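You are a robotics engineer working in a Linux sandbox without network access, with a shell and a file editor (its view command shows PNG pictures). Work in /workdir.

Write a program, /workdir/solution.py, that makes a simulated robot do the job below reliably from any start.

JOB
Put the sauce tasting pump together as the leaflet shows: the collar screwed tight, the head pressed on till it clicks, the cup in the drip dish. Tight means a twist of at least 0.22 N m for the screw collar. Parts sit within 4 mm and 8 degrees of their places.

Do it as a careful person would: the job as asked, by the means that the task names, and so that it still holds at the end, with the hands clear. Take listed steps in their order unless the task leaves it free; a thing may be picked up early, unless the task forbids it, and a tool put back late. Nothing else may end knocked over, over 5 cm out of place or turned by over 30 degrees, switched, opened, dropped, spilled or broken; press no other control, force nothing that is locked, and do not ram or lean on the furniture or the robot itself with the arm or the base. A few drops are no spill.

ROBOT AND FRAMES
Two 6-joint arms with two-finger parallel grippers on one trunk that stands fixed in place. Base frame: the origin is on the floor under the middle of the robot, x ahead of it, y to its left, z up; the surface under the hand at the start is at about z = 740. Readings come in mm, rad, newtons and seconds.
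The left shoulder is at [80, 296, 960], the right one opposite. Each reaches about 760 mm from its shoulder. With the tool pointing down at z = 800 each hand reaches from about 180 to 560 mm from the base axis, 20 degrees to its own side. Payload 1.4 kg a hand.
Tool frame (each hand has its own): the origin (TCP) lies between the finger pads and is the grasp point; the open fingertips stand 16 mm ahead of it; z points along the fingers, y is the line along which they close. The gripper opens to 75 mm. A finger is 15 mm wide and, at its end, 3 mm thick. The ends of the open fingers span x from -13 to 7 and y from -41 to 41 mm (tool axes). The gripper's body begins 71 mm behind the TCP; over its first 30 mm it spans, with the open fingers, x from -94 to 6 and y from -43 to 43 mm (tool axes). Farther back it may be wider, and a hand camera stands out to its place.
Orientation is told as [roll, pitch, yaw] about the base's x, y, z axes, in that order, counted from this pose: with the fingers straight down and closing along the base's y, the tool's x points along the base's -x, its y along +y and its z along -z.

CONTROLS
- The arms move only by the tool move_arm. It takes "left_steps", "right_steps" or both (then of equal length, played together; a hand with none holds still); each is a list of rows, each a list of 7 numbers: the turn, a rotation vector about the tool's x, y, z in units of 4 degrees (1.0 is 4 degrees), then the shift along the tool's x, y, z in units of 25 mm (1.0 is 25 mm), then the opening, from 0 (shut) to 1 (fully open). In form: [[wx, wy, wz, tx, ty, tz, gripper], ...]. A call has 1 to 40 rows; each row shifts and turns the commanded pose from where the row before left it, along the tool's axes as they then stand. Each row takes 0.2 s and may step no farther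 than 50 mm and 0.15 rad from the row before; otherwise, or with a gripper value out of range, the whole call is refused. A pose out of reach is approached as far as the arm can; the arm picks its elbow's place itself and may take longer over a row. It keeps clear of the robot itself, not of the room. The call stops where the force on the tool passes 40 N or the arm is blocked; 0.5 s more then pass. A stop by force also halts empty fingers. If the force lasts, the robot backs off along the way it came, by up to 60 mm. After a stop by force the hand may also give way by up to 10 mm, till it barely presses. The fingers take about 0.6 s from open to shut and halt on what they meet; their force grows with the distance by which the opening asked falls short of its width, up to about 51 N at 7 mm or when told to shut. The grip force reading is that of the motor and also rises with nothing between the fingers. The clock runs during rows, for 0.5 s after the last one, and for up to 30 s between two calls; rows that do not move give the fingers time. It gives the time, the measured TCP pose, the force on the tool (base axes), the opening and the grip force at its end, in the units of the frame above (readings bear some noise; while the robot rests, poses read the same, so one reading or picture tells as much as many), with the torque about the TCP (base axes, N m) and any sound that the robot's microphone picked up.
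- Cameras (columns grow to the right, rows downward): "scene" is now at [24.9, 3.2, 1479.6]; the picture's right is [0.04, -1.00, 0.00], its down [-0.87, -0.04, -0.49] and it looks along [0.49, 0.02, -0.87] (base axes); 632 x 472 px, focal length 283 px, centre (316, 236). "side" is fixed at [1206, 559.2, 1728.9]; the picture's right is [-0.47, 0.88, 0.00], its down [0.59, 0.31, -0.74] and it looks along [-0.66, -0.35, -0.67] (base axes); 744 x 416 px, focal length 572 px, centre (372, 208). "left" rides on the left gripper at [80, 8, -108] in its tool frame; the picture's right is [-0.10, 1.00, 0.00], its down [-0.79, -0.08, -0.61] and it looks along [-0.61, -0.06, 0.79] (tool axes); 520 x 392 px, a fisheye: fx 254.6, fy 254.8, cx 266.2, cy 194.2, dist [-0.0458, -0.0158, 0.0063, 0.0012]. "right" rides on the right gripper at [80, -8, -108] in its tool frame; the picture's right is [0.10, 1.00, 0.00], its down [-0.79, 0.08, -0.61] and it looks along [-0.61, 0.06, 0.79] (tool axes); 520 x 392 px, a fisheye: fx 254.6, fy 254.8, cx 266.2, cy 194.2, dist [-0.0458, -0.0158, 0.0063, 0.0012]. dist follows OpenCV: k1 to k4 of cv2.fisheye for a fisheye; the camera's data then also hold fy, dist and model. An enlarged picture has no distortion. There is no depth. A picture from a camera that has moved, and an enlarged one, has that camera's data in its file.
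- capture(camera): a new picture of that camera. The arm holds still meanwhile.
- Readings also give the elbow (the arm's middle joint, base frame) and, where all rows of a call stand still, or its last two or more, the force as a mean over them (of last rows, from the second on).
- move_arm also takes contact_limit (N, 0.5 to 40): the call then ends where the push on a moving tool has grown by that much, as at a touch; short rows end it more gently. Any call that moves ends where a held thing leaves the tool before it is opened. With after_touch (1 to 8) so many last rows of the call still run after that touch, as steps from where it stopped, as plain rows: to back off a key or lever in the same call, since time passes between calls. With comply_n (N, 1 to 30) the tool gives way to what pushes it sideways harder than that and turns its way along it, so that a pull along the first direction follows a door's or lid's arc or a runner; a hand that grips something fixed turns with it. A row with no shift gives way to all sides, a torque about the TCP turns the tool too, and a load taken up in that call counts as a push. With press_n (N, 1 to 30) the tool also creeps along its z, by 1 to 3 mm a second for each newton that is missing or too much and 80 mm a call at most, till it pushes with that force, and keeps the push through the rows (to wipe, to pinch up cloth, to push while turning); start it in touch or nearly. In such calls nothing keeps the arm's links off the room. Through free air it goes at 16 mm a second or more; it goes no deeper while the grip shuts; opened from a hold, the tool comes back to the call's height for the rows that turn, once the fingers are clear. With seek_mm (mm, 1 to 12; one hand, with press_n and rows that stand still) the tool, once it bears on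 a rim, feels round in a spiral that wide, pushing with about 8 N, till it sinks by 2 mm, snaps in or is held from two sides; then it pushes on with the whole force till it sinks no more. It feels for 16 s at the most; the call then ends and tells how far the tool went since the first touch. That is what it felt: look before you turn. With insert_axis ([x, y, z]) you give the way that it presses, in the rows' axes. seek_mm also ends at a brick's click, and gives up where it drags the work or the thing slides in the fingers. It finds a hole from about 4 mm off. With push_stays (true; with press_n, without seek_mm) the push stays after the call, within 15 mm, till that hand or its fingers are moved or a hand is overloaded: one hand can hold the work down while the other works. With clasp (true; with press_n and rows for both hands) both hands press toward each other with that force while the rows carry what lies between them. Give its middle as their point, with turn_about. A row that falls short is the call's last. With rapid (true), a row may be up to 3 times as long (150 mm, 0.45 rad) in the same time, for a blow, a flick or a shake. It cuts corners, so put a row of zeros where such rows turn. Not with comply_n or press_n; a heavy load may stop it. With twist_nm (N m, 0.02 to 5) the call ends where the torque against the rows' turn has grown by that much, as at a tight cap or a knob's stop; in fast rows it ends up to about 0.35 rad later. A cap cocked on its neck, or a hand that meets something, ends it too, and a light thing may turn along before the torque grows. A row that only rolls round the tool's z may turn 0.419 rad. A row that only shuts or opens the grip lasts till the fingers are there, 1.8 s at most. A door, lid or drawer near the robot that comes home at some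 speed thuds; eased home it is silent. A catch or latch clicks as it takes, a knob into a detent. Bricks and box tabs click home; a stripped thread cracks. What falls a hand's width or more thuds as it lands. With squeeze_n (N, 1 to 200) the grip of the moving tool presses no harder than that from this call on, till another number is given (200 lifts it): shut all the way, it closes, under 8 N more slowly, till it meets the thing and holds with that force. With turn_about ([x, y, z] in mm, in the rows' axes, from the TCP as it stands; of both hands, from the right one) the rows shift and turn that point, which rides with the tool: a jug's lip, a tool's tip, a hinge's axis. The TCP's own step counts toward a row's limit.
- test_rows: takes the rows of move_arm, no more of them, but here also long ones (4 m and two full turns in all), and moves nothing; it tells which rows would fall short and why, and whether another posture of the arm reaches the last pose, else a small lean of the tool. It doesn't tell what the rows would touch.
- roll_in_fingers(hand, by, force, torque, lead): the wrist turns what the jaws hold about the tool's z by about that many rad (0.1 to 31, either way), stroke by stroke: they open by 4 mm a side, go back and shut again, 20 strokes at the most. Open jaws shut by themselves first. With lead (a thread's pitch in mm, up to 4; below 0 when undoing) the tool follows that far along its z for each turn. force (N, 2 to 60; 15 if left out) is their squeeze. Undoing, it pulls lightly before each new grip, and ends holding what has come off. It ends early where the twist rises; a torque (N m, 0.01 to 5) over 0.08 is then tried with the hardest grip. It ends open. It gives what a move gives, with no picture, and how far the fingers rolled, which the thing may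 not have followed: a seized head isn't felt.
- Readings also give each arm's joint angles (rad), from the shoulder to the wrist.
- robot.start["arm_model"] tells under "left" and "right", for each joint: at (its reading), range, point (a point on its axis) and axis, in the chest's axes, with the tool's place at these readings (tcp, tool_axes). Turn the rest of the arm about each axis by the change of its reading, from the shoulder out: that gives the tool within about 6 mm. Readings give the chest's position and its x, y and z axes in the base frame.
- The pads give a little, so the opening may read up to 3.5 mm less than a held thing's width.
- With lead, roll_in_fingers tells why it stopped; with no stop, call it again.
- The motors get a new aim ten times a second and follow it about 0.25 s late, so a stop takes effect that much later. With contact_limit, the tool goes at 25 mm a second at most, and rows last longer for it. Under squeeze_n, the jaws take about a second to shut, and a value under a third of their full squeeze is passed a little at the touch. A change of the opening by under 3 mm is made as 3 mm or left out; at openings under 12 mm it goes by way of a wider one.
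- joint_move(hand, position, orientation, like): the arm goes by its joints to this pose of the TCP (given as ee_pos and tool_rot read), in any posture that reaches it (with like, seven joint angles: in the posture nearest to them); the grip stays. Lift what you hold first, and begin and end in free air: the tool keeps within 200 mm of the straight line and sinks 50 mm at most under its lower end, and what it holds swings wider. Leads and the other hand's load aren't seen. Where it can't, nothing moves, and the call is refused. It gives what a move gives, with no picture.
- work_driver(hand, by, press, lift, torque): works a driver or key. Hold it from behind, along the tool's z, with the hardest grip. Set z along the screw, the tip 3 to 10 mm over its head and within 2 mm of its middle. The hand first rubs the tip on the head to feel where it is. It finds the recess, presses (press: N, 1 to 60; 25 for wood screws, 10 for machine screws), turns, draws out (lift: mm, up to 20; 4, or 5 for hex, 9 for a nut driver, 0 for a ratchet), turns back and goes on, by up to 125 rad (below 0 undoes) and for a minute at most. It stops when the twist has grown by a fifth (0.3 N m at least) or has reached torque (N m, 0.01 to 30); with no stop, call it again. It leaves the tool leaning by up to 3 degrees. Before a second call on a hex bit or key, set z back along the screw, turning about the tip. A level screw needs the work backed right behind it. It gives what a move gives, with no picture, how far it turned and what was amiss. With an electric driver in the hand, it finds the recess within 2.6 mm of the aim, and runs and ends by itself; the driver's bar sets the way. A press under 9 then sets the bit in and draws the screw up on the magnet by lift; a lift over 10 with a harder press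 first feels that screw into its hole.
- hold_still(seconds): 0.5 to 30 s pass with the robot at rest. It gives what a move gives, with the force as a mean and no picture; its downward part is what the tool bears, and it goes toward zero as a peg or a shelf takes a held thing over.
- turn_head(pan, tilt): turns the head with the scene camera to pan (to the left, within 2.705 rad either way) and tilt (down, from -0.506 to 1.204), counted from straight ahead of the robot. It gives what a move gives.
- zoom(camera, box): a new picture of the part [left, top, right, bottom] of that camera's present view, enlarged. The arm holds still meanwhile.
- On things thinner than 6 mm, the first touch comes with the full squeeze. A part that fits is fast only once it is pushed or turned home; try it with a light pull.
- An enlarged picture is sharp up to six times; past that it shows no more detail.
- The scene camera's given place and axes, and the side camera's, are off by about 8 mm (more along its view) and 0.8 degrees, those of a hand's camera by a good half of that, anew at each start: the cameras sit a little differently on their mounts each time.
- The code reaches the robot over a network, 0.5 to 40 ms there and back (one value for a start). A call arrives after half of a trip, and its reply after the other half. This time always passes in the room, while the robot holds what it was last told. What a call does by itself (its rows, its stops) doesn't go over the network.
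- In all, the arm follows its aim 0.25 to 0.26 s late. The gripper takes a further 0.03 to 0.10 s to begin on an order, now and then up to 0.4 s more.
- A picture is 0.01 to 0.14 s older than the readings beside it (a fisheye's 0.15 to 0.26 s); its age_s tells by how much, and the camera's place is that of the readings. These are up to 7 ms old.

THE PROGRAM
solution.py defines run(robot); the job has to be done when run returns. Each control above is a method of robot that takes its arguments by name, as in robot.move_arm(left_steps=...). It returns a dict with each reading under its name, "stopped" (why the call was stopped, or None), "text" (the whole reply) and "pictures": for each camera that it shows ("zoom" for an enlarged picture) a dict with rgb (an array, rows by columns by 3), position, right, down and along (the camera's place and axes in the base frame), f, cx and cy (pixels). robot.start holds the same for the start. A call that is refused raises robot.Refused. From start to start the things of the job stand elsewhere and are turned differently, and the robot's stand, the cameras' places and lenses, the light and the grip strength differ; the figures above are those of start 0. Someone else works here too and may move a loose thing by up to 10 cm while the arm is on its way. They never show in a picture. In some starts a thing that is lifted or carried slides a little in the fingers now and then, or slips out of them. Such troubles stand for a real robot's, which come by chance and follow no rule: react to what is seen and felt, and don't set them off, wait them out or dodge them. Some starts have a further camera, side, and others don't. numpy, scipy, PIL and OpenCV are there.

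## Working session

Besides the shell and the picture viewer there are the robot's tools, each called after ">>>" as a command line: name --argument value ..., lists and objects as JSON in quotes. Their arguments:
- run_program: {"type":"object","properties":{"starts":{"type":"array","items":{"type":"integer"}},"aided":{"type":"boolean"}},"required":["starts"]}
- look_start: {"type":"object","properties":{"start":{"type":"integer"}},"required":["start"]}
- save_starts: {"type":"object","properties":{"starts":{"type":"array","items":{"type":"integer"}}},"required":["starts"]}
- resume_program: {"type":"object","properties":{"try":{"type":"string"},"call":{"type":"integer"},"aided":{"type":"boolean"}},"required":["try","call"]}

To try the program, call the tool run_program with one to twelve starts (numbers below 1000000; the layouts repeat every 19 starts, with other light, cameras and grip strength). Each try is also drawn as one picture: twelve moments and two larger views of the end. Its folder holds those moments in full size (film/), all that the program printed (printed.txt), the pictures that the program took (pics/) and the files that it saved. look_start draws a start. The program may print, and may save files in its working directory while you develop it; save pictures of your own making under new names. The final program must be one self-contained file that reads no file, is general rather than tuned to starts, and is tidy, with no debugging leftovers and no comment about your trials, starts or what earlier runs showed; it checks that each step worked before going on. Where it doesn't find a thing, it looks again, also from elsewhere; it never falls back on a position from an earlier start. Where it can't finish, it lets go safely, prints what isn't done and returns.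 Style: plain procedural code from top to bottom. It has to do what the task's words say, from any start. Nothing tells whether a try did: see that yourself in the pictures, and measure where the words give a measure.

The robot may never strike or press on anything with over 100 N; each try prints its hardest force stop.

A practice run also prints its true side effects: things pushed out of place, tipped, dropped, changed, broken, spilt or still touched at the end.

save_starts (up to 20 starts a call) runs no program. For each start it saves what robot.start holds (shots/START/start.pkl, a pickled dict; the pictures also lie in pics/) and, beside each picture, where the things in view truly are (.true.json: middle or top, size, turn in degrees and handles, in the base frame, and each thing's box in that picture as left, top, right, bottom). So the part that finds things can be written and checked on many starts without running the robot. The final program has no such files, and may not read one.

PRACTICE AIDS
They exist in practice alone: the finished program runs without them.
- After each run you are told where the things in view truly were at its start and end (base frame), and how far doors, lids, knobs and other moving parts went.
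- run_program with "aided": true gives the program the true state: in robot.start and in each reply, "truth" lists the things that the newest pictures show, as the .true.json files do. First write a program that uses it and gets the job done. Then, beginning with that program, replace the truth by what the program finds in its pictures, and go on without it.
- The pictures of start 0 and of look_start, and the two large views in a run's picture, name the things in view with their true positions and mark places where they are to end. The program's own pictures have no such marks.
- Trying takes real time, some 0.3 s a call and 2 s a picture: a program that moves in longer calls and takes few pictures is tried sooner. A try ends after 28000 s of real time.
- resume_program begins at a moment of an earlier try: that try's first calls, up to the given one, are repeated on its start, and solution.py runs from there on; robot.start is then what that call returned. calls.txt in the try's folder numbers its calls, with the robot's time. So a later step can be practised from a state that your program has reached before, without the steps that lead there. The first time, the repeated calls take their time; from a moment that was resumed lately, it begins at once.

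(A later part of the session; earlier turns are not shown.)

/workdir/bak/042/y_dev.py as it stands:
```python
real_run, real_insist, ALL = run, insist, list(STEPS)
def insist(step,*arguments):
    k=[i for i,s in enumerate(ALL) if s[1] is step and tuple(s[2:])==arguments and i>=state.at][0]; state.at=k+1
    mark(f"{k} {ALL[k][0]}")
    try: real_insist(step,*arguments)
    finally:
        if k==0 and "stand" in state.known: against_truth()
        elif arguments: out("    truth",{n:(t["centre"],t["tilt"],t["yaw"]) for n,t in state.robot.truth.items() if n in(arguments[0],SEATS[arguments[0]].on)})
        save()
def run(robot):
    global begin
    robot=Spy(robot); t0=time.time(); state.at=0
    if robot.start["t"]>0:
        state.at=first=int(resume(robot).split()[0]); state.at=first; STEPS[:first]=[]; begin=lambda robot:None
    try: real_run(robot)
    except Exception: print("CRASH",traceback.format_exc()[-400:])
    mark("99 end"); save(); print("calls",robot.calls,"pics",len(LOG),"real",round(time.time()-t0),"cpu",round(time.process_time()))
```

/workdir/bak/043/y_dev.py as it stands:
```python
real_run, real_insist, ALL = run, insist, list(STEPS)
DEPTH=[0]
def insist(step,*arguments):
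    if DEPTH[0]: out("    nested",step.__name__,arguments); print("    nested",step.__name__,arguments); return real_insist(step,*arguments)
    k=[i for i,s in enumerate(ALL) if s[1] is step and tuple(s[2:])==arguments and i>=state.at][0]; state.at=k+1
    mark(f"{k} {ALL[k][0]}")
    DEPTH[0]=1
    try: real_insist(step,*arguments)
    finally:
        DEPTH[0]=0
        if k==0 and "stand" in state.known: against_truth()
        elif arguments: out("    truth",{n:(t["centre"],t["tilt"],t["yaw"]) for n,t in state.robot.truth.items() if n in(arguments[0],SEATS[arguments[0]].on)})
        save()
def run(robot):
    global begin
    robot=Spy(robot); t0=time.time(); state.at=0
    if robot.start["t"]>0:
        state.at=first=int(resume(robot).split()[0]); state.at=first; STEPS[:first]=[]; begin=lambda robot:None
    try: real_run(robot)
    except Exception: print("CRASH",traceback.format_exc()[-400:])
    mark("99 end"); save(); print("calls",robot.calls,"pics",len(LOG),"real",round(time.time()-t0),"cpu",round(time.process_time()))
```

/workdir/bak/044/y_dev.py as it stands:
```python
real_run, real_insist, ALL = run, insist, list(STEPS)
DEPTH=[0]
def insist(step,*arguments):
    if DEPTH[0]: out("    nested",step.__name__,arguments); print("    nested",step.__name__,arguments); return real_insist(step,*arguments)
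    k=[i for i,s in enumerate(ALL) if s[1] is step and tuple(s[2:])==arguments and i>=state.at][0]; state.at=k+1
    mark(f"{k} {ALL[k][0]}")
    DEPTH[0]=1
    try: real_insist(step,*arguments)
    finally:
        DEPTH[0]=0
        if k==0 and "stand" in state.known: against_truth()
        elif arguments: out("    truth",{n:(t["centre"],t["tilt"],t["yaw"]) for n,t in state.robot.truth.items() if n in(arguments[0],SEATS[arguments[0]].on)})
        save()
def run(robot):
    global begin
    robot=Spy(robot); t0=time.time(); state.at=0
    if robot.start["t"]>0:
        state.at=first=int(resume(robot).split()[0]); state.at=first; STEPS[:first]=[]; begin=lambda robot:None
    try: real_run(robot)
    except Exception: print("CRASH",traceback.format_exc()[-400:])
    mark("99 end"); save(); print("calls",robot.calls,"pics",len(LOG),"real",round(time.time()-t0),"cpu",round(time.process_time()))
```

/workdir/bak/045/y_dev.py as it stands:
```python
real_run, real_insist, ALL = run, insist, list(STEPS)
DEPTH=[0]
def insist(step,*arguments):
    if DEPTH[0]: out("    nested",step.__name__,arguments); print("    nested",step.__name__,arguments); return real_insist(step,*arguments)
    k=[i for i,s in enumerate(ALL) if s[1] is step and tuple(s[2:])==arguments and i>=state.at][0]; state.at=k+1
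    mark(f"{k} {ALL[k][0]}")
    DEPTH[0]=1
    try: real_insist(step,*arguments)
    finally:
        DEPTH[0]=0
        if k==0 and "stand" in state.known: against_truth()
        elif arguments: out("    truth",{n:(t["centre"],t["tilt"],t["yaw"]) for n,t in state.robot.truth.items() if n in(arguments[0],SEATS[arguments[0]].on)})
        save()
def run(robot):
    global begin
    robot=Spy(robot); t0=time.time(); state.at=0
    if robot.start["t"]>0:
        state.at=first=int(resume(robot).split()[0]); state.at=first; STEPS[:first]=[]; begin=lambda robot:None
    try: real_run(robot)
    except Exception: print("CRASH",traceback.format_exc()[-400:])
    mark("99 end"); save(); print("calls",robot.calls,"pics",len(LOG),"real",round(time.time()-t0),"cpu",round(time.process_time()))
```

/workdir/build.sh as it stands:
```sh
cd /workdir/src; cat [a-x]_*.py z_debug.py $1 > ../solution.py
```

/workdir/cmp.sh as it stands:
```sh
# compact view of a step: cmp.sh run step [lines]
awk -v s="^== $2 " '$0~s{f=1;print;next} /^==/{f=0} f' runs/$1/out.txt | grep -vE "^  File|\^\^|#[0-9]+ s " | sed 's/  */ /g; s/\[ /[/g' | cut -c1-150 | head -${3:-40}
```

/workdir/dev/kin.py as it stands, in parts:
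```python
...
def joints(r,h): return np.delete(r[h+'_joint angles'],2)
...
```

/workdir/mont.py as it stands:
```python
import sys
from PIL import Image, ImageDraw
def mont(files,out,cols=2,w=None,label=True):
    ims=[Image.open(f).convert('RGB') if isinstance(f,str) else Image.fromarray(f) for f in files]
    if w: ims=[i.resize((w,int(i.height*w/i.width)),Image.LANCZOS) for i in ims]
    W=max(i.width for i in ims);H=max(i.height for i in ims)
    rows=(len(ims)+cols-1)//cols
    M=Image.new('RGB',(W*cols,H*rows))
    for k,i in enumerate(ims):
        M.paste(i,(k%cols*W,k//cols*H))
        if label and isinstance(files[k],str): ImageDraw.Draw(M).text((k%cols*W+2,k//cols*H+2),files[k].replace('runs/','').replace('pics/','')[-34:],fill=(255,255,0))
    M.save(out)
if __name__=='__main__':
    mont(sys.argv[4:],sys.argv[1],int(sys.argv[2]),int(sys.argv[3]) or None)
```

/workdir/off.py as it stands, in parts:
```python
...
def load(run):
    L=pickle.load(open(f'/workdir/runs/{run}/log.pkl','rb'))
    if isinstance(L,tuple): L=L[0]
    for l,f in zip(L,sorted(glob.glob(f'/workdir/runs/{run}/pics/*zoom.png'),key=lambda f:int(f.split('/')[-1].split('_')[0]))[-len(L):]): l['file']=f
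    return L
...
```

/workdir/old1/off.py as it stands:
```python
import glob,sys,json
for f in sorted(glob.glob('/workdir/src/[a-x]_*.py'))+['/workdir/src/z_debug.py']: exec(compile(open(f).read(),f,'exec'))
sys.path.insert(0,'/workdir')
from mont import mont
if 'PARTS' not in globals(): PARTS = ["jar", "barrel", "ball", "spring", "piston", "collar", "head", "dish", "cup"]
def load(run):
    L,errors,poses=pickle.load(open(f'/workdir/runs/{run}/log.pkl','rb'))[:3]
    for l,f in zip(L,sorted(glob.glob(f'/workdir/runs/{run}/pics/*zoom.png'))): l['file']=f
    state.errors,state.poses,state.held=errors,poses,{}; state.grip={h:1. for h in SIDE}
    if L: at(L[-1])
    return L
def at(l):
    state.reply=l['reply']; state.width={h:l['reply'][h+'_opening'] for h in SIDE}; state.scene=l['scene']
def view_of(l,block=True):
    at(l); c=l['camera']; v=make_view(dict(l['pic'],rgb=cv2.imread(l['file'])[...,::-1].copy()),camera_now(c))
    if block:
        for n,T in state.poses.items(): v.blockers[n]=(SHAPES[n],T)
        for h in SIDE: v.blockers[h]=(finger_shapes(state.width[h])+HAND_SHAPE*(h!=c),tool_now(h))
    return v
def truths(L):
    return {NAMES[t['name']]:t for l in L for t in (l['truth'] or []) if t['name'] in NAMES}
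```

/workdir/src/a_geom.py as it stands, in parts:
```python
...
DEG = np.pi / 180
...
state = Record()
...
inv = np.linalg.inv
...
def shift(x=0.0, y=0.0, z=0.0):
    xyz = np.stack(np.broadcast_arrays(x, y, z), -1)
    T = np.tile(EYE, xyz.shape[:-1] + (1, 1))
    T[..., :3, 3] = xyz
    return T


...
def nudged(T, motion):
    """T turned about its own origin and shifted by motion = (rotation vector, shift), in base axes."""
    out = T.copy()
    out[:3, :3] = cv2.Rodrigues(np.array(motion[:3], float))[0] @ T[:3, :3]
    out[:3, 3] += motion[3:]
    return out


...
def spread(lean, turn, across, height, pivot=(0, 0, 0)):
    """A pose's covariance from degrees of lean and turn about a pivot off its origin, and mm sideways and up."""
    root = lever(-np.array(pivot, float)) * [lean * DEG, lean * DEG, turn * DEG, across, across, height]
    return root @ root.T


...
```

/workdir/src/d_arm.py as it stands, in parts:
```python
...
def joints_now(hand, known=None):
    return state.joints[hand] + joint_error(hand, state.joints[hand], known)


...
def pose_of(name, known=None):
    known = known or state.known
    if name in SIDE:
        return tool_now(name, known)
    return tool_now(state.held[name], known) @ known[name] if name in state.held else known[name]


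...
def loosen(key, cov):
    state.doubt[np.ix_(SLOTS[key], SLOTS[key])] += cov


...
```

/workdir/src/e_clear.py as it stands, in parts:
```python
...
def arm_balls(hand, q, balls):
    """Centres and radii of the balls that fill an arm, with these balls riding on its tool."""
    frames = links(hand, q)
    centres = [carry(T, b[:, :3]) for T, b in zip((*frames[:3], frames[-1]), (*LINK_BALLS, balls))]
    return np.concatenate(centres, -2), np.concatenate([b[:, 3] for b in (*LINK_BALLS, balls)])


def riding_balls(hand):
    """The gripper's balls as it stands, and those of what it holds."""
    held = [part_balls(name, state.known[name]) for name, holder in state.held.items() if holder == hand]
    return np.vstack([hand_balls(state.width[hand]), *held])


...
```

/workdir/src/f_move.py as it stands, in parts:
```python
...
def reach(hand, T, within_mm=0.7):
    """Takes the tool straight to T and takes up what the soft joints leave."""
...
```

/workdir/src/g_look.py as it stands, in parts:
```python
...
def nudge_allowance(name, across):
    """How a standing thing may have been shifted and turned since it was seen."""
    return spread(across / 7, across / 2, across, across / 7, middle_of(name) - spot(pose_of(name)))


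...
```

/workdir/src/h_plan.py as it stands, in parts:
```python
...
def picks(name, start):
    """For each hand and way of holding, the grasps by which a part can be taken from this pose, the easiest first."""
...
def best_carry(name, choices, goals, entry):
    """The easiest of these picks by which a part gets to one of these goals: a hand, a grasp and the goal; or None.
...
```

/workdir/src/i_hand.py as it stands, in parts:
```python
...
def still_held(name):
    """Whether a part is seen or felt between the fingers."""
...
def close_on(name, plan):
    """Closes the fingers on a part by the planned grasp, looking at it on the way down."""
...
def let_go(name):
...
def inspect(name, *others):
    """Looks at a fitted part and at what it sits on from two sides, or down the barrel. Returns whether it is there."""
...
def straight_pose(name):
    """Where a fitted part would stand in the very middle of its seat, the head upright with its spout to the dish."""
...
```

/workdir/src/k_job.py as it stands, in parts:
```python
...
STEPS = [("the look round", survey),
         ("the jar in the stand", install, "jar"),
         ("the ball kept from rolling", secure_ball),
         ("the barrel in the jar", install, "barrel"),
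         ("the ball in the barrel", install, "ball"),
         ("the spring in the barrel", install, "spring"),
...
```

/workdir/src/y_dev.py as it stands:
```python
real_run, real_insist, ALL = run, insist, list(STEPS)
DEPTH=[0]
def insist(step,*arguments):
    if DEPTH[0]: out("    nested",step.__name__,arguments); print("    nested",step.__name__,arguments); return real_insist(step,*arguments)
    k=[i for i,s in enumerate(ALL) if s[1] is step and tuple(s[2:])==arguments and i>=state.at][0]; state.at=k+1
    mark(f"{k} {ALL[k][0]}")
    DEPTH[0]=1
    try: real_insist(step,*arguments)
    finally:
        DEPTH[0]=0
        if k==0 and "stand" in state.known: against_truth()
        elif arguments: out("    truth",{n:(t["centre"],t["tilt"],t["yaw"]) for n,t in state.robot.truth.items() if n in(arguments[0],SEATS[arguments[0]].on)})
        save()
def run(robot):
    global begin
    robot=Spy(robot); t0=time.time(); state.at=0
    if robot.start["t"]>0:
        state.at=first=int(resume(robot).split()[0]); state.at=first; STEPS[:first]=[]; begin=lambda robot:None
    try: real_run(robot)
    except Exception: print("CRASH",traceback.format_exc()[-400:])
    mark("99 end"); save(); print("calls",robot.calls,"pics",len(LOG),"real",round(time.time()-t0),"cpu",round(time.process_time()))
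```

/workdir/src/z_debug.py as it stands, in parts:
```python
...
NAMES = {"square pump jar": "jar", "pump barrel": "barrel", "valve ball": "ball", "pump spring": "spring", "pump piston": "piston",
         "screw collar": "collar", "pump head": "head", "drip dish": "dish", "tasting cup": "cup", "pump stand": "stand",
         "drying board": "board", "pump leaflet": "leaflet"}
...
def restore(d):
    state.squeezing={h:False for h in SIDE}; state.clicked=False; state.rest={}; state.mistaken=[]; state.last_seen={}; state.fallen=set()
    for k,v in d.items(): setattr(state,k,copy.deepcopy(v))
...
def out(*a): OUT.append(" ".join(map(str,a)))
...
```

```bash
cd /workdir; sh cmp.sh 052_start42 11 60; sh cmp.sh 052_start23 7 40
```

```text
== 11 the head upright at call 1183 t 1224
 #200 l collar q0.75 sh0.95 s0 d[0. 0.1 -0. ][-0.1 0.4 -0.6]
 #200 l head q0.82 sh1.00 s3 d[-0.6 -4.2 0.5][-5.2 1.5 -2. ]
 #201 r collar q0.70 sh0.95 s0 d[-0.1 0.1 -0.1][-0.2 -1.2 -0.8]
 #201 r head q0.81 sh1.00 s0 d[0.4 -0. -0.2][-0.2 -0.3 -0.1]
 misplaced head [0.31 4.14 0.38 2.02 -0.15 0. ]
 #202 r stand q0.75 sh0.84 s1 d[-0. 0.1 0.3][-0.8 0.6 -0.7]
 #203 r head q0.75 sh1.00 s0 d[-0.2 -0.2 0. ][0.8 -0.2 0.7]
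 #204 r head q0.72 sh1.00 s0 d[-0. -0.2 -0.1][-0.3 -0.4 0.4]
 #205 r head q0.67 sh1.00 s1 d[0.1 0.2 0.1][-0.5 -1.2 0.7]
 take: missing 0.3 lag [0.52 0.36 -0.41]
 #206 r head q0.74 sh1.00 s1 d[-0.3 0.5 0.1][0. -0.3 0.3]
 width 36.6 force 33.6
 grasp off [0.18 0.34 -0.13 -0.32 0.74 -0.67]
 #207 r head q0.71 sh0.99 s0 d[1.1 1.4 0.5][-1.5 -0.4 1.3]
 #208 r head q0.70 sh0.98 s0 d[-0. 0.1 -0. ][-0.5 -0.1 0.4]
 #209 l collar q0.76 sh0.94 s0 d[0.1 0.2 0.1][-0. 0.9 -1. ]
 #209 l head q0.81 sh1.00 s3 d[-0.1 -5.4 -0.3][-3.5 -0. -3.1]
 #210 r collar q0.76 sh0.94 s1 d[-0. 0.1 -0.1][-0. -1.2 -0.9]
 #210 r head q0.80 sh1.00 s1 d[0.3 0.1 -0. ][0.8 -0.7 -1.1]
 misplaced head [-0.18 5.26 0.34 2.17 0.14 0. ]
 #211 r stand q0.72 sh0.86 s0 d[-0. 0.1 0.2][-0.5 0.5 -0.5]
 #212 r head q0.74 sh1.00 s0 d[0.1 -0.4 -0.1][-0.4 -0.4 0.7]
 #213 r head q0.72 sh1.00 s0 d[0. -0.1 0. ][0.1 -0.4 0.5]
 #214 r head q0.70 sh1.00 s0 d[0.2 0.1 0.1][0. -0.2 0.1]
 take: missing -0.93 lag [-0.79 0.27 1.68]
 #215 r head q0.70 sh1.00 s1 d[-0.2 0.1 0.2][-0.4 1.2 0.5]
 width 36.5 force 35.1
 grasp off [-0.01 0.05 -0.29 -0.91 0.89 -1.22]
 #216 r head q0.69 sh0.97 s0 d[1. 1.4 0.6][-0.9 -0.5 1.1]
 #217 r head q0.67 sh0.98 s0 d[0.5 -0.3 -0.2][0. 0. -0.3]
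 #218 l collar q0.77 sh0.94 s0 d[0.1 0.1 0.1][-0.1 1.2 -0.9]
 #218 l head q0.82 sh1.00 s2 d[0. -4.7 0.2][-4.1 1. -2. ]
 #219 r collar q0.73 sh0.94 s1 d[-0.1 0.1 -0.1][-0.7 -1.1 -1.2]
 #219 r head q0.84 sh1.00 s1 d[0.3 0.1 -0.3][0.3 -0.6 -0.7]
 misplaced head [-0.14 4.57 0.13 1.99 -0.19 0. ]
 truth {}
== 7 the barrel in the middle of the jar at call 686 t 697
 #142 l jar q0.49 sh0.61 s1 d[-0.1 0.1 -0. ][0.7 1.6 -0.6]
 #142 l barrel q0.85 sh0.62 s0 d[0.1 0. 0. ][0.2 1.2 0.5]
 #143 r jar q0.58 sh0.66 s1 d[0.1 0.1 -0.3][-0.3 -1.5 -0.9]
 #143 r barrel q0.89 sh0.63 s1 d[-0. -0.1 0. ][0. -0.8 0.1]
 misplaced barrel [0. 0. 0. -4.67 -0.69 0. ]
 #144 l stand q0.00 sh0.00 s0 d[0. 0. 0.][0. 0. 0.]
 #145 l barrel q0.81 sh0.52 s1 d[-0. -0.2 -0.1][-2. -1. 1.1]
 #146 l barrel q0.39 sh0.31 s0 d[-0.2 -0.1 -0. ][-0.7 -0.7 1. ]
 #147 l barrel q0.69 sh0.23 s1 d[-0.2 0.1 0.1][1. 1. 0.4]
 take: missing -0.68 lag [-0.54 0.66 -1.85]
 #148 l barrel q0.62 sh0.21 s0 d[-0.1 -0. 0. ][0.5 -0.1 0.6]
 width 25.4 force 26.9
 grasp off [0.02 0.14 0.37 -1.82 0.03 0.17]
 #149 l barrel q0.74 sh0.17 s0 d[-0.3 1.4 0. ][-1.3 -0.3 -0.2]
 #150 l barrel q0.57 sh0.28 s0 d[-0.5 -2.5 0.1][2.1 -0.5 -0.1]
 #151 l jar q0.41 sh0.62 s1 d[-0.3 -0.2 -0.1][0.8 0.1 1. ]
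 #151 l barrel q0.85 sh0.62 s1 d[0.4 0.7 0.1][1.8 3.1 1.1]
 #152 r jar q0.60 sh0.67 s4 d[0.6 -0.1 -0.2][-1.6 1.3 -1.3]
 #152 r barrel q0.89 sh0.58 s1 d[-0. 0.1 -0. ][0.6 -1. -1.2]
 misplaced barrel [0. 0. 0. -3.39 -1.16 0. ]
 #153 l stand q0.00 sh0.00 s0 d[0. 0. 0.][0. 0. 0.]
 #154 l barrel q0.81 sh0.50 s0 d[-0. -0.1 -0.1][-2. -0.9 0.8]
 #155 l barrel q0.40 sh0.28 s0 d[-0.1 -0.1 -0. ][-0.8 -0.9 0.8]
 #156 l barrel q0.64 sh0.22 s0 d[-0.1 -0. 0. ][0.3 -0.1 0.1]
 take: missing -0.37 lag [-0.6 -1.09 2.13]
 #157 l barrel q0.61 sh0.21 s0 d[-0.1 0.1 0.1][0.5 0.7 -0.1]
 width 25.4 force 27.9
 grasp off [-0.06 0.02 0.05 -0.18 0.51 0.45]
 #158 l barrel q0.61 sh0.16 s0 d[-0.1 0.8 -0. ][-0.7 -0.2 -0.2]
 #159 l barrel q0.58 sh0.23 s0 d[0.1 0.8 -0. ][-0.7 0. -0.1]
 #160 l jar q0.40 sh0.65 s1 d[-0.2 -0. -0.1][1.3 -0.3 0.9]
 #160 l barrel q0.83 sh0.62 s1 d[0.4 -1.4 -0. ][3.4 2.3 1.4]
 #161 r jar q0.57 sh0.66 s1 d[0.4 -0.2 -0. ][-0.5 0.6 -0.6]
 #161 r barrel q0.84 sh0.61 s1 d[-0.1 -0. 0. ][0.7 -1.1 -1. ]
 misplaced barrel [0. 0. 0. -2.91 -0.81 0. ]
 #162 l stand q0.00 sh0.00 s0 d[0. 0. 0.][0. 0. 0.]
 #163 l barrel q0.83 sh0.48 s0 d[0. 0. -0.][-1.3 0.4 0.1]
 #164 l barrel q0.57 sh0.22 s0 d[-0.1 -0. -0. ][-0.6 -1.1 0.5]
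 #165 l barrel q0.70 sh0.22 s0 d[-0.1 -0. -0. ][-0.5 -1. 0.5]
```

```bash
cd /workdir; python - <<'E'
import glob,re,numpy as np
for d in sorted(glob.glob('runs/04[4-9]_start*')+glob.glob('runs/05*_start*')):
    try: t=open(d+'/out.txt').read()
    except: continue
    m=[np.array(x.split(),float) for x in re.findall(r'misplaced head \[([^\]]*)\]',t)]
    b=[np.array(x.split(),float) for x in re.findall(r'misplaced barrel \[([^\]]*)\]',t)]
    if m: print(d[5:],int(d.split('start')[1])%19,'head',[round(float(np.hypot(*x[:2])),1) for x in m],'barrel',[tuple(np.round(x[3:5],1).tolist()) for x in b])
E
```

```text
045_start105 10 head [1.3, 0.9] barrel [(-1.7, 0.5), (-0.7, 0.5)]
045_start115 1 head [3.9, 4.1, 5.5, 1.6] barrel [(-2.8, 3.9), (-0.5, -0.9)]
045_start134 1 head [1.5, 1.5] barrel [(2.2, 4.3), (-1.8, 0.5), (-2.1, -0.1), (-0.9, 0.1)]
045_start140 7 head [6.1, 3.8, 9.0, 1.7] barrel [(-4.2, -2.3), (-0.8, -0.1)]
045_start141 8 head [0.6, 0.8] barrel [(-4.3, 0.4), (-1.0, 0.1)]
045_start142 9 head [1.1, 0.8] barrel [(-3.9, 2.3), (-0.4, 1.1)]
045_start144 11 head [1.1, 0.8] barrel [(-4.3, -2.0), (-1.0, 1.7), (-3.4, 0.9), (0.7, 0.8)]
045_start145 12 head [3.8, 4.6, 3.1] barrel [(-0.1, 0.2)]
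046_start146 13 head [0.8, 0.6] barrel [(-3.3, -0.3), (-0.2, -0.1)]
046_start147 14 head [3.6, 3.6] barrel [(-4.7, -2.2), (-0.0, -0.8)]
046_start148 15 head [3.2, 3.3, 3.4, 1.1] barrel [(-3.7, 2.7), (1.0, -0.1)]
046_start149 16 head [4.3, 0.6, 0.4] barrel [(-4.1, -2.7), (-0.6, 0.3)]
046_start150 17 head [1.1, 0.5] barrel [(-1.6, 0.7), (0.5, 0.0)]
046_start151 18 head [5.9, 3.9] barrel [(-3.5, -1.0), (-1.2, 0.9)]
046_start152 0 head [1.1, 0.9] barrel [(3.7, -0.4), (-0.2, 0.6)]
046_start154 2 head [0.5, 0.3] barrel [(-4.4, 2.0), (-1.7, 0.5), (-1.1, 0.2)]
046_start155 3 head [4.8, 1.8, 1.6] barrel [(-2.7, -1.1), (0.2, -0.6)]
046_start156 4 head [2.8, 2.4] barrel [(-5.2, -1.0), (-0.8, 0.5)]
046_start157 5 head [1.2] barrel [(-3.8, 0.0), (-0.0, -0.4)]
046_start158 6 head [3.3, 2.8] barrel [(-3.6, -3.1), (0.5, 1.0)]
047_start160 8 head [1.0, 0.6] barrel [(-3.9, -2.6), (-0.4, -0.4)]
047_start161 9 head [1.0, 2.4] barrel [(-1.8, 4.8), (-1.4, -1.7), (-0.5, -1.1)]
047_start162 10 head [0.8, 1.0] barrel [(-2.4, -2.1), (-0.2, -0.2)]
047_start163 11 head [1.0, 1.0] barrel [(1.4, -1.9), (-1.3, 0.0)]
047_start164 12 head [4.8, 3.0, 3.1] barrel [(2.4, -0.7), (-0.2, -1.2)]
047_start165 13 head [0.5, 0.4] barrel [(-4.0, -2.7), (-0.5, -0.0)]
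047_start166 14 head [4.0, 1.5, 1.6] barrel [(0.6, 1.6), (-2.1, -0.9), (-0.8, 0.8)]
047_start167 15 head [3.7, 0.3, 0.4] barrel [(0.4, -2.5), (-0.2, -1.4)]
047_start168 16 head [1.0, 0.6] barrel [(-3.8, -0.8), (1.2, -1.0), (1.1, -0.3)]
047_start169 17 head [3.1, 3.4, 0.8] barrel [(-3.3, -3.3), (-0.3, 0.3)]
048_start160 8 head [0.5, 1.2] barrel []
049_start170 18 head [1.6, 1.3] barrel [(-0.3, -0.9)]
049_start173 2 head [1.0, 0.5] barrel [(-3.3, 0.5), (-0.6, -0.1)]
049_start174 3 head [3.1, 3.3, 2.1] barrel [(-3.0, -4.6), (-0.6, -0.4)]
049_start175 4 head [3.6, 3.0, 3.2, 1.7] barrel [(-4.4, 0.8), (-0.0, -1.3)]
049_start177 6 head [0.6, 0.5] barrel [(-1.2, -1.4), (-0.2, -1.4)]
050_start178 7 head [1.0, 0.7] barrel [(-2.6, -2.2), (-0.9, 0.5)]
050_start179 8 head [1.5, 0.8] barrel [(-4.0, -2.5), (0.1, 0.1)]
050_start180 9 head [1.6, 1.6] barrel [(-2.7, -2.2), (-0.5, 0.5)]
050_start181 10 head [1.1, 1.3] barrel [(-4.2, -1.1), (-1.2, 1.2), (-0.5, 0.5)]
050_start182 11 head [4.3, 0.8, 0.8] barrel [(-4.4, -1.9), (0.0, 1.1)]
050_start183 12 head [5.2, 2.4] barrel [(-4.0, 2.8), (-0.1, -0.6)]
050_start184 13 head [0.9, 0.5] barrel [(-2.0, 3.7), (-0.8, 0.2)]
050_start185 14 head [1.3, 1.5] barrel [(-4.5, -1.6), (-0.9, -0.2)]
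050_start186 15 head [1.4, 1.2] barrel [(-4.7, 0.6), (0.7, -0.3)]
050_start187 16 head [1.1, 0.9] barrel [(-2.1, 1.5), (-2.2, 1.4), (-0.1, -0.9)]
052_start23 4 head [4.6, 6.3, 6.3, 6.0, 6.0, 3.5] barrel [(-4.7, -0.7), (-3.4, -1.2), (-2.9, -0.8), (-2.2, -0.6), (-0.8, -1.0), (-0.1, -0.2)]
052_start30 11 head [1.6, 1.2] barrel [(-4.0, 2.0), (-0.8, 0.3)]
052_start31 12 head [4.3, 4.2, 4.4, 2.8] barrel [(-2.4, 3.7), (0.1, -0.5)]
052_start33 14 head [4.5, 1.6, 1.2] barrel [(-4.3, 0.8), (-1.4, -0.8), (-0.6, -0.8)]
052_start37 18 head [3.5, 1.0, 0.9] barrel [(-4.4, 2.6), (-1.1, 0.5)]
052_start38 0 head [4.8, 0.9, 0.4] barrel [(-2.1, 4.0), (0.7, -0.9)]
052_start4 4 head [0.7, 0.6] barrel [(-4.6, -0.2), (-1.1, -0.8)]
052_start42 4 head [4.2, 5.3, 4.6, 5.0, 4.6] barrel [(-4.6, -2.0), (-0.8, 0.3)]
052_start52 14 head [3.8, 4.3, 1.0, 1.3] barrel [(-3.4, -2.8), (-0.8, -1.3)]
```

```bash
cd /workdir; cat > src/y_tip.py <<'E'
def show(label):
    t={NAMES.get(x["name"]):x for x in state.robot.r.capture(camera="scene").get("truth",[])}; state.robot.calls+=1
    t={**state.robot.truth,**t}
    print(label,"|".join(f"{n[:3]} {t[n]['centre']} {t[n]['tilt']}" for n in("jar","barrel","spring","piston","collar","head") if n in t))
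def tip_test(name):
    show("begin")
    for dx,dz,lean in ((0.8,0,0),(1.5,0,0),(0.8,2,0),(0.8,-2,0),(0,0,3),(1.5,2,-2),(0,0,0),(2.5,1,0)):
        loosen(name, nudge_allowance(name, 2) + spread(2, 0, 0, 0))
        inspect(name)
        goal = straight_pose(name)
        plan = best_carry(name, picks(name, pose_of(name)), goal[None], 0)
        close_on(name, plan)
        z=pose_of(name)[2,3]+dz
        for _ in range(2):
            if still_held(name):
                T=straight_pose(name); T[2,3]=z
                reach(plan.hand, shift(dx)@nudged(T,np.r_[0,lean*DEG,0,0,0,0]) @ inv(state.known[name]), 0.4)
        show("  held")
        let_go(name)
        show(str((dx,dz,lean)))
STEPS[11]=("tip",tip_test,"head"); STEPS[12:]=[]
E
sh build.sh "y_tip.py y_dev.py"
```

```text
(no output)
```

>>> resume_program --try "052_start42" --call 1183 --aided true

```text
start 42: the program ran to its end; ended at 2153 s after 1003 calls; force stops 0; side effects: none; picture: runs/053_start42/film.png
truly, at the start (base frame, mm): square pump jar middle [392.0, -282.0, 792.0], turned -96.0 degrees; pump barrel middle [456.0, 363.0, 753.0], turned -52.0 degrees; valve ball middle [312.0, 212.0, 754.0], turned -180.0 degrees; pump spring middle [299.0, -50.0, 758.0], turned -125.0 degrees; pump piston middle [351.0, 282.0, 773.0], turned -75.0 degrees; drip dish middle [533.0, -527.0, 748.0], turned -105.0 degrees; tasting cup middle [392.0, -476.0, 758.0], turned 7.0 degrees; screw collar middle [304.0, -111.0, 754.0], turned -90.0 degrees; pump head middle [343.0, 96.0, 764.0], turned 63.0 degrees; drying board middle [385.0, 123.0, 767.0], turned -91.0 degrees; pump stand middle [458.0, -100.0, 760.0], turned -90.0 degrees; pump leaflet middle [662.0, 113.0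, 873.0], turned -91.0 degrees
truly, at the end (base frame, mm): square pump jar middle [491.0, -99.0, 802.0], turned -90.0 degrees; pump barrel middle [491.0, -100.0, 813.0], turned 168.0 degrees; valve ball middle [491.0, -100.0, 815.0], turned -72.0 degrees; pump spring middle [491.0, -100.0, 832.0], turned 178.0 degrees; pump piston middle [489.0, -100.0, 884.0], turned -72.0 degrees; drip dish middle [533.0, -527.0, 748.0], turned -105.0 degrees; tasting cup middle [392.0, -476.0, 758.0], turned 7.0 degrees; screw collar middle [491.0, -99.0, 858.0], turned 170.0 degrees; pump head middle [458.0, -100.0, 918.0], turned -91.0 degrees
 -100.0, 813.0] 0|spr [491.0, -101.0, 832.0] 0|pis [492.0, -100.0, 884.0] 1|col [491.0, -100.0, 858.0] 0|hea [463.0, -99.0, 920.0] 1
(0.8, 0, 0) jar [491.0, -100.0, 802.0] 0|bar [491.0, -100.0, 813.0] 0|spr [491.0, -101.0, 832.0] 0|pis [490.0, -100.0, 884.0] 3|col [491.0, -100.0, 858.0] 0|hea [459.0, -100.0, 919.0] 4
  held jar [491.0, -99.0, 803.0] 0|bar [491.0, -100.0, 813.0] 0|spr [491.0, -100.0, 832.0] 0|pis [492.0, -100.0, 884.0] 0|col [491.0, -99.0, 858.0] 0|hea [463.0, -100.0, 920.0] 2
(1.5, 0, 0) jar [491.0, -99.0, 802.0] 0|bar [491.0, -100.0, 813.0] 0|spr [491.0, -100.0, 832.0] 0|pis [489.0, -100.0, 884.0] 3|col [491.0, -99.0, 858.0] 0|hea [458.0, -99.0, 918.0] 5
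  held jar [491.0, -99.0, 802.0] 0|bar [491.0, -100.0, 813.0] 0|spr [491.0, -100.0, 832.0] 0|pis [492.0, -99.0, 886.0] 1|col [491.0, -99.0, 858.0] 0|hea [463.0, -99.0, 922.0] 1
(0.8, 2, 0) jar [491.0, -99.0, 802.0] 0|bar [491.0, -100.0, 813.0] 0|spr [491.0, -100.0, 832.0] 0|pis [490.0, -100.0, 884.0] 3|col [491.0, -99.0, 858.0] 0|hea [459.0, -100.0, 919.0] 5
    1913 TROUBLE the right hand met something
begin jar [491.0, -99.0, 802.0] 0|bar [491.0, -100.0, 813.0] 0|spr [491.0, -100.0, 832.0] 0|pis [489.0, -99.0, 884.0] 3|col [491.0, -99.0, 858.0] 0|hea [458.0, -99.0, 918.0] 6
  held jar [491.0, -99.0, 802.0] 0|bar [491.0, -100.0, 813.0] 0|spr [491.0, -100.0, 832.0] 1|pis [492.0, -99.0, 884.0] 1|col [491.0, -99.0, 858.0] 0|hea [463.0, -99.0, 920.0] 2
(0.8, 0, 0) jar [491.0, -99.0, 802.0] 0|bar [491.0, -100.0, 813.0] 0|spr [491.0, -100.0, 832.0] 0|pis [490.0, -100.0, 884.0] 2|col [491.0, -99.0, 858.0] 0|hea [459.0, -100.0, 919.0] 5
  held jar [491.0, -100.0, 802.0] 0|bar [491.0, -100.0, 813.0] 0|spr [491.0, -101.0, 832.0] 0|pis [492.0, -100.0, 884.0] 2|col [491.0, -100.0, 858.0] 0|hea [464.0, -99.0, 920.0] 1
(1.5, 0, 0) jar [491.0, -100.0, 802.0] 0|bar [491.0, -100.0, 813.0] 0|spr [491.0, -101.0, 832.0] 0|pis [489.0, -100.0, 884.0] 3|col [491.0, -100.0, 858.0] 0|hea [459.0, -100.0, 918.0] 5
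  held jar [491.0, -99.0, 802.0] 0|bar [491.0, -100.0, 813.0] 0|spr [491.0, -100.0, 832.0] 0|pis [491.0, -99.0, 885.0] 2|col [491.0, -99.0, 858.0] 0|hea [463.0, -98.0, 922.0] 1
(0.8, 2, 0) jar [490.0, -100.0, 802.0] 0|bar [490.0, -100.0, 813.0] 0|spr [490.0, -101.0, 832.0] 0|pis [489.0, -100.0, 884.0] 3|col [490.0, -100.0, 858.0] 0|hea [458.0, -100.0, 918.0] 5
    2178 TROUBLE the right hand met something
Not done: tip (the right hand met something)
Not begun: nothing
calls 2186 pics 141 real 485 cpu 65
```

```bash
cd /workdir; python - <<'E'
import glob,re,numpy as np
rows=[]
for d in sorted(glob.glob('runs/04[5-9]_start*')+glob.glob('runs/05[02]_start*')):
    try: t=open(d+'/out.txt').read()
    except: continue
    m=[np.array(x.split(),float) for x in re.findall(r'misplaced head \[([^\]]*)\]',t)]
    if not m or '== 10 ' not in t: continue
    s=t.split('== 10 ')[1].split('== 11')[0]
    plan=re.findall(r'plan (\w+) True (\S+) (\S+) (\S+)',s)[-1]; off=re.findall(r'fit: off \[([^\]]*)\]',s)[-1]; pr=re.findall(r'press (.*)',s)[-1]
    rows.append((round(float(np.median([x[1] for x in m[1:]])if len(m)>1 else m[0][1]),1),round(m[0][1],1),d[9+5:],int(d.split('start')[1])%19,plan[0][0],plan[2],np.round(np.array(off.split(),float),1).tolist(),re.sub(' +',' ',pr)))
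for r in sorted(rows): print(*r)
E
```

```text
-0.0 -0.1 170 18 r 38 [0.9, -0.4, -0.0, 0.2, 1.8, 10.4] [-18.21 -26.28 -69.13] [1.2, 0.0, 15.8] True
-0.0 0.2 160 8 l 38 [-0.5, -0.4, 0.2, 0.1, -0.2, 10.7] [-28.37 22.71 -59.75] [0.3, -0.6, 14.9] True
0.1 4.1 182 11 l 38 [-0.5, -0.5, -0.1, 0.2, -0.8, 10.2] [-21.71 25.41 -65.72] [-7.6, 4.5, 12.1] True
0.2 0.4 150 17 l 38 [-1.0, -0.5, -0.1, 0.3, 0.0, 9.7] [ -7.94 7.54 -46.6 ] [-0.8, 0.5, 16.0] True
0.2 0.4 154 2 l 38 [-0.2, -0.3, -0.1, 0.2, -0.0, 9.7] [-17.1 2.64 -45.44] [-1.0, 0.1, 15.7] True
0.2 0.7 168 16 l 38 [-0.5, -0.6, 0.1, 0.1, -0.1, 11.0] [-41.07 27.58 -86.98] [-1.9, 0.4, 16.3] True
0.2 3.6 167 15 l 38 [-0.1, -0.3, -0.1, 0.1, -0.4, 10.5] [-24.72 8.21 -59.56] [-2.1, 1.5, 15.2] True
0.3 0.1 181 10 l 38 [-0.5, -0.4, 0.3, -0.1, -0.3, 10.0] [ -5.49 21.43 -55.49] [0.5, 0.9, 14.9] True
0.3 0.2 162 10 l 38 [-0.5, -0.3, -0.1, 0.6, -0.4, 10.3] [-15.98 15.5 -51.18] [0.1, 1.4, 16.1] True
0.3 0.4 142 9 l 38 [-0.5, -1.0, 0.1, 1.6, -2.3, 10.7] [-26.27 10.47 -55.25] [-1.7, 0.7, 14.6] True
0.3 0.6 184 13 l 38 [-0.6, -0.6, -0.2, 0.9, -0.6, 9.8] [-14.58 13.56 -45.77] [-5.2, 2.9, 12.5] True
0.3 4.2 149 16 l 38 [-0.6, -0.4, 0.0, 0.6, -0.3, 11.1] [-36.7 26.33 -87.18] [-2.8, 2.7, 16.0] True
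0.4 0.4 165 13 l 38 [-0.4, -0.5, -0.3, 0.5, -0.7, 10.1] [-18.72 14.73 -49.83] [0.0, 1.2, 15.8] True
0.4 0.4 177 6 l 38 [-0.5, -0.6, -0.3, 0.4, -0.6, 10.2] [-15.32 15.63 -60.94] [-1.0, 1.7, 16.1] True
0.4 0.5 4 4 r 38 [-0.2, -0.4, 0.2, -0.0, 0.3, 10.3] [-23.89 -8.54 -55.62] [-0.7, 0.3, 15.8] True
0.4 0.7 173 2 l 38 [-0.7, -0.7, -0.0, 0.4, -0.7, 9.4] [-17.32 13.21 -41.98] [0.4, 0.7, 17.0] True
0.4 0.7 180 9 r 38 [-0.1, -0.4, 0.3, 0.4, 0.6, 11.0] [-31.38 -33.1 -82.85] [-2.4, -3.7, 14.6] True
0.5 0.9 178 7 l 38 [-0.4, -0.6, -0.0, 0.2, -0.2, 9.9] [-19.38 13.72 -47.07] [-0.5, -1.0, 16.1] True
0.6 0.5 144 11 l 38 [-0.2, -0.2, -0.3, 0.2, -0.8, 11.0] [-19.18 22.18 -68.85] [-4.9, 3.6, 14.4] True
0.6 0.5 146 13 l 38 [-0.4, -0.3, 0.1, 0.2, -0.3, 10.4] [-14.44 13.67 -45.48] [-0.9, -0.2, 16.4] True
0.6 0.6 157 5 r 38 [0.5, -0.7, -0.0, 0.3, 0.3, 10.1] [-19.8 -11.75 -36.67] [-4.1, -1.2, 13.2] True
0.6 0.7 187 16 l 38 [-0.3, -0.4, -0.1, 0.7, -0.3, 10.7] [-38.36 26.34 -84.06] [-0.4, 0.8, 16.4] True
0.6 0.9 179 8 l 38 [-0.5, -0.7, 0.1, 0.3, -0.2, 10.3] [-24.49 23.61 -59.84] [-1.1, 0.2, 15.6] True
0.6 1.1 105 10 r 38 [0.5, -0.7, 0.3, -0.0, 0.7, 9.8] [-16.31 -10.14 -41.16] [-3.3, -2.8, 13.0] True
0.6 4.6 38 0 l 38 [0.0, -0.6, -0.1, 0.9, -0.7, 9.7] [-24.97 11.95 -59.81] [-3.5, 1.4, 15.4] True
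0.7 0.3 160 8 l 38 [-0.5, -0.4, 0.2, 0.5, -0.2, 10.3] [-21.31 20.79 -61.54] [0.1, 0.8, 12.7] True
0.7 0.4 141 8 l 38 [-0.4, -0.5, -0.3, 0.9, -0.8, 10.2] [-27.87 21.73 -60.85] [1.7, -0.1, 16.2] True
0.7 0.7 163 11 l 38 [-0.4, -0.5, -0.1, 0.2, -0.3, 10.4] [-21.24 19.57 -64.87] [0.7, 0.5, 16.7] True
0.9 1.1 152 0 l 38 [-0.7, -0.3, -0.2, 0.3, -0.6, 9.3] [-23.32 14.66 -57.08] [0.1, -0.1, 15.3] True
0.9 3.5 37 18 r 38 [0.1, -0.4, -0.2, 0.9, 0.4, 11.1] [-48.24 -45.93 -95.22] [-3.0, -1.9, 17.6] True
1.0 1.3 30 11 r 38 [0.3, -0.5, 0.2, 0.1, 0.0, 10.4] [-36.8 -22.72 -69.95] [-1.6, -1.1, 14.4] True
1.1 3.8 52 14 l 38 [-0.3, 0.3, 0.3, -0.1, -0.1, 10.7] [-31.69 27.41 -76.58] [-2.0, 2.8, 11.4] True
1.1 4.5 33 14 l 38 [-0.2, -0.4, -0.1, 0.5, -0.3, 10.9] [-26.57 37.53 -84.1 ] [-3.5, -1.9, 16.1] True
1.2 1.1 185 14 l 38 [-0.7, -0.9, -0.0, 1.4, -0.6, 11.4] [-26.66 31.58 -89.25] [-1.0, -3.0, 17.7] True
1.2 1.2 134 1 l 38 [-0.8, -0.7, 0.1, 2.6, -1.2, 10.6] [-29.28 19.93 -76.61] [-6.6, 7.2, 13.7] True
1.2 1.4 186 15 l 38 [-0.1, -0.5, -0.4, 0.2, -0.6, 9.9] [-24.04 3.79 -59.06] [1.3, -3.9, 17.0] True
1.2 4.0 166 14 l 38 [-0.4, -0.7, 0.0, 2.4, -1.0, 10.5] [-24.51 16.25 -81.18] [-6.9, 6.8, 15.3] True
1.7 3.1 169 17 l 38 [-0.1, -0.4, 0.0, 0.7, -0.0, 10.4] [-12.27 10.18 -46.89] [-1.9, 1.3, 14.8] True
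1.7 4.7 155 3 l 38 [-0.4, -0.8, -0.0, 1.0, -0.4, 9.8] [-13.65 7.15 -37.06] [-3.1, 1.3, 14.1] True
2.0 2.7 174 3 l 38 [-0.4, -0.4, -0.1, 0.1, -0.0, 10.0] [ -8.71 11.29 -32.83] [-4.8, 1.8, 10.1] True
2.3 0.9 161 9 l 38 [-0.7, -0.5, 0.1, 0.4, 0.1, 10.6] [-30.87 16.76 -56.47] [2.9, -1.0, 17.1] True
2.3 2.6 156 4 r 38 [0.4, -2.6, -1.9, 0.7, 0.3, 10.3] [ -1.19 -3.16 -51.17] [1.8, 1.3, 18.3] True
2.3 5.2 183 12 l 38 [-0.4, -0.3, 0.1, 0.4, -0.3, 10.3] [-26.54 25.29 -72.65] [-1.2, -0.1, 14.8] True
2.5 3.3 158 6 l 38 [-0.3, -0.6, 0.5, 1.5, -0.5, 9.8] [-16.16 12.09 -62.66] [-5.9, 6.0, 13.9] True
2.8 3.5 175 4 r 38 [0.1, -0.4, 0.2, 0.3, 0.2, 10.2] [-25.62 -10.92 -52.01] [-0.1, -0.6, 16.4] True
2.9 3.0 148 15 l 38 [-0.1, -0.2, -0.1, 0.1, -0.2, 10.6] [-24.3 8.13 -59.09] [-3.7, 2.3, 14.7] True
3.0 4.8 164 12 l 38 [-0.1, -0.4, 0.1, 0.4, -0.3, 10.3] [-30.45 25.86 -74.97] [-2.6, 2.7, 13.4] True
3.5 3.6 147 14 l 38 [-0.3, -0.3, 0.2, 0.4, -0.8, 10.8] [-22.36 28.04 -80.64] [-1.3, -2.6, 16.7] True
3.6 5.9 140 7 l 38 [-0.1, -0.2, 0.2, 0.4, 0.0, 9.9] [ -8. 6.46 -37.11] [-1.7, 0.1, 11.7] True
3.8 3.8 145 12 l 38 [-0.2, -0.3, -0.3, 0.8, -0.4, 10.4] [-26.82 29.65 -73.12] [-1.6, 0.1, 14.2] True
3.8 5.8 151 18 r 38 [0.5, -0.6, -0.1, 1.2, 0.9, 11.2] [-47.47 -42.22 -97.03] [-5.2, -4.6, 18.9] True
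4.1 3.9 115 1 l 38 [-0.5, -0.8, -0.1, 3.0, -1.2, 10.8] [-24.42 15.34 -79.08] [-5.9, 6.1, 15.1] True
4.1 4.3 31 12 l 38 [-0.1, -0.4, -0.2, 0.4, -0.5, 10.1] [-32.85 26.04 -78.03] [-0.6, -1.4, 15.3] True
4.8 4.1 42 4 r 38 [0.1, 0.0, -0.6, -0.0, 0.4, 10.4] [-21.97 -5.68 -50.49] [-4.3, -0.8, 13.3] True
5.9 4.6 23 4 r 38 [-0.1, -0.3, -0.1, -0.0, 0.1, 10.6] [-29.06 -10.24 -54.27] [-0.4, 0.4, 15.8] True
```

```bash
cd /workdir; python - <<'E'
exec(open('/workdir/off.py').read())
for run,calls in (('052_start33',(233,244,248)),('052_start52',(207,218,222))):
  L=load(run)
  for c in calls:
    l=[l for l in L if l['call']>c][0]; restore(l['state'])
    A,ra=arm_balls('left',joints_now('left'),riding_balls('left')); B,rb=arm_balls('right',joints_now('right'),riding_balls('right'))
    D=cdist(A,B)-ra[:,None]-rb; i,j=np.unravel_index(D.argmin(),D.shape)
    A2,_=arm_balls('left',state.joints['left'],riding_balls('left')); B2,_=arm_balls('right',state.joints['right'],riding_balls('right'))
    D2=cdist(A2,B2)-ra[:,None]-rb
    print(run,c,l['call'],np.round(state.joints['left'],2),np.round(state.joints['right'],2),'gap',round(D.min()),'read',round(D2.min()),i,j,len(ra),np.round(A[i]),ra[i],np.round(B[j]),rb[j])
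E
sed -n 228,236p runs/052_start33/calls.txt; ls runs/052_start33/film
```

```text
052_start33 233 236 [ 1.01  0.96  0.65  1.27  2.45 -1.8 ] [-0.02  1.1   1.12  1.27  0.54  1.77] gap 37 read 32 8 2 162 [ 368. -172. 1099.] 42.0 [ 399. -301. 1083.] 55.0
052_start33 244 247 [ 1.01  0.97  0.63  1.29  2.45 -1.79] [-0.01  1.06  1.21  0.77  0.46  1.06] gap 34 read 28 8 2 162 [ 368. -173. 1097.] 42.0 [ 394. -301. 1089.] 55.0
052_start33 248 255 [ 1.06  0.76  1.43  0.33  1.43 -0.44] [-0.52 -0.08  1.55  1.12  1.57  0.05] gap 206 read 189 8 76 162 [ 330. -158. 1029.] 42.0 [ 332. -398. 1132.] 12.5
052_start52 207 210 [ 1.02  0.87  0.83  1.12  2.45 -1.89] [-0.    1.12  0.9   1.03  0.47  0.65] gap 39 read 32 8 2 162 [ 367. -172. 1101.] 42.0 [ 398. -304. 1092.] 55.0
052_start52 218 221 [ 1.02  0.89  0.78  1.16  2.44 -1.89] [-0.    1.09  1.05  0.84  0.46  0.81] gap 36 read 30 8 2 162 [ 368. -174. 1102.] 42.0 [ 397. -304. 1091.] 55.0
052_start52 222 229 [ 1.03  0.63  1.64  0.25  1.48 -0.42] [-0.5  -0.1   1.56  1.12  1.57  0.06] gap 231 read 216 8 76 162 [ 334. -130. 1030.] 42.0 [ 329. -396. 1133.] 12.5
228 254.0 s zoom
229 256.2 s move_arm
230 261.4 s move_arm
231 262.4 s hold_still
232 262.4 s zoom
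233 267.7 s move_arm
234 268.4 s move_arm
235 269.4 s hold_still
236 269.5 s zoom
00_0s.png
01_45s.png
02_108s.png
03_168s.png
04_268s.png
05_432s.png
06_660s.png
07_813s.png
08_1001s.png
09_1237s.png
10_1605s.png
11_1891s.png
```

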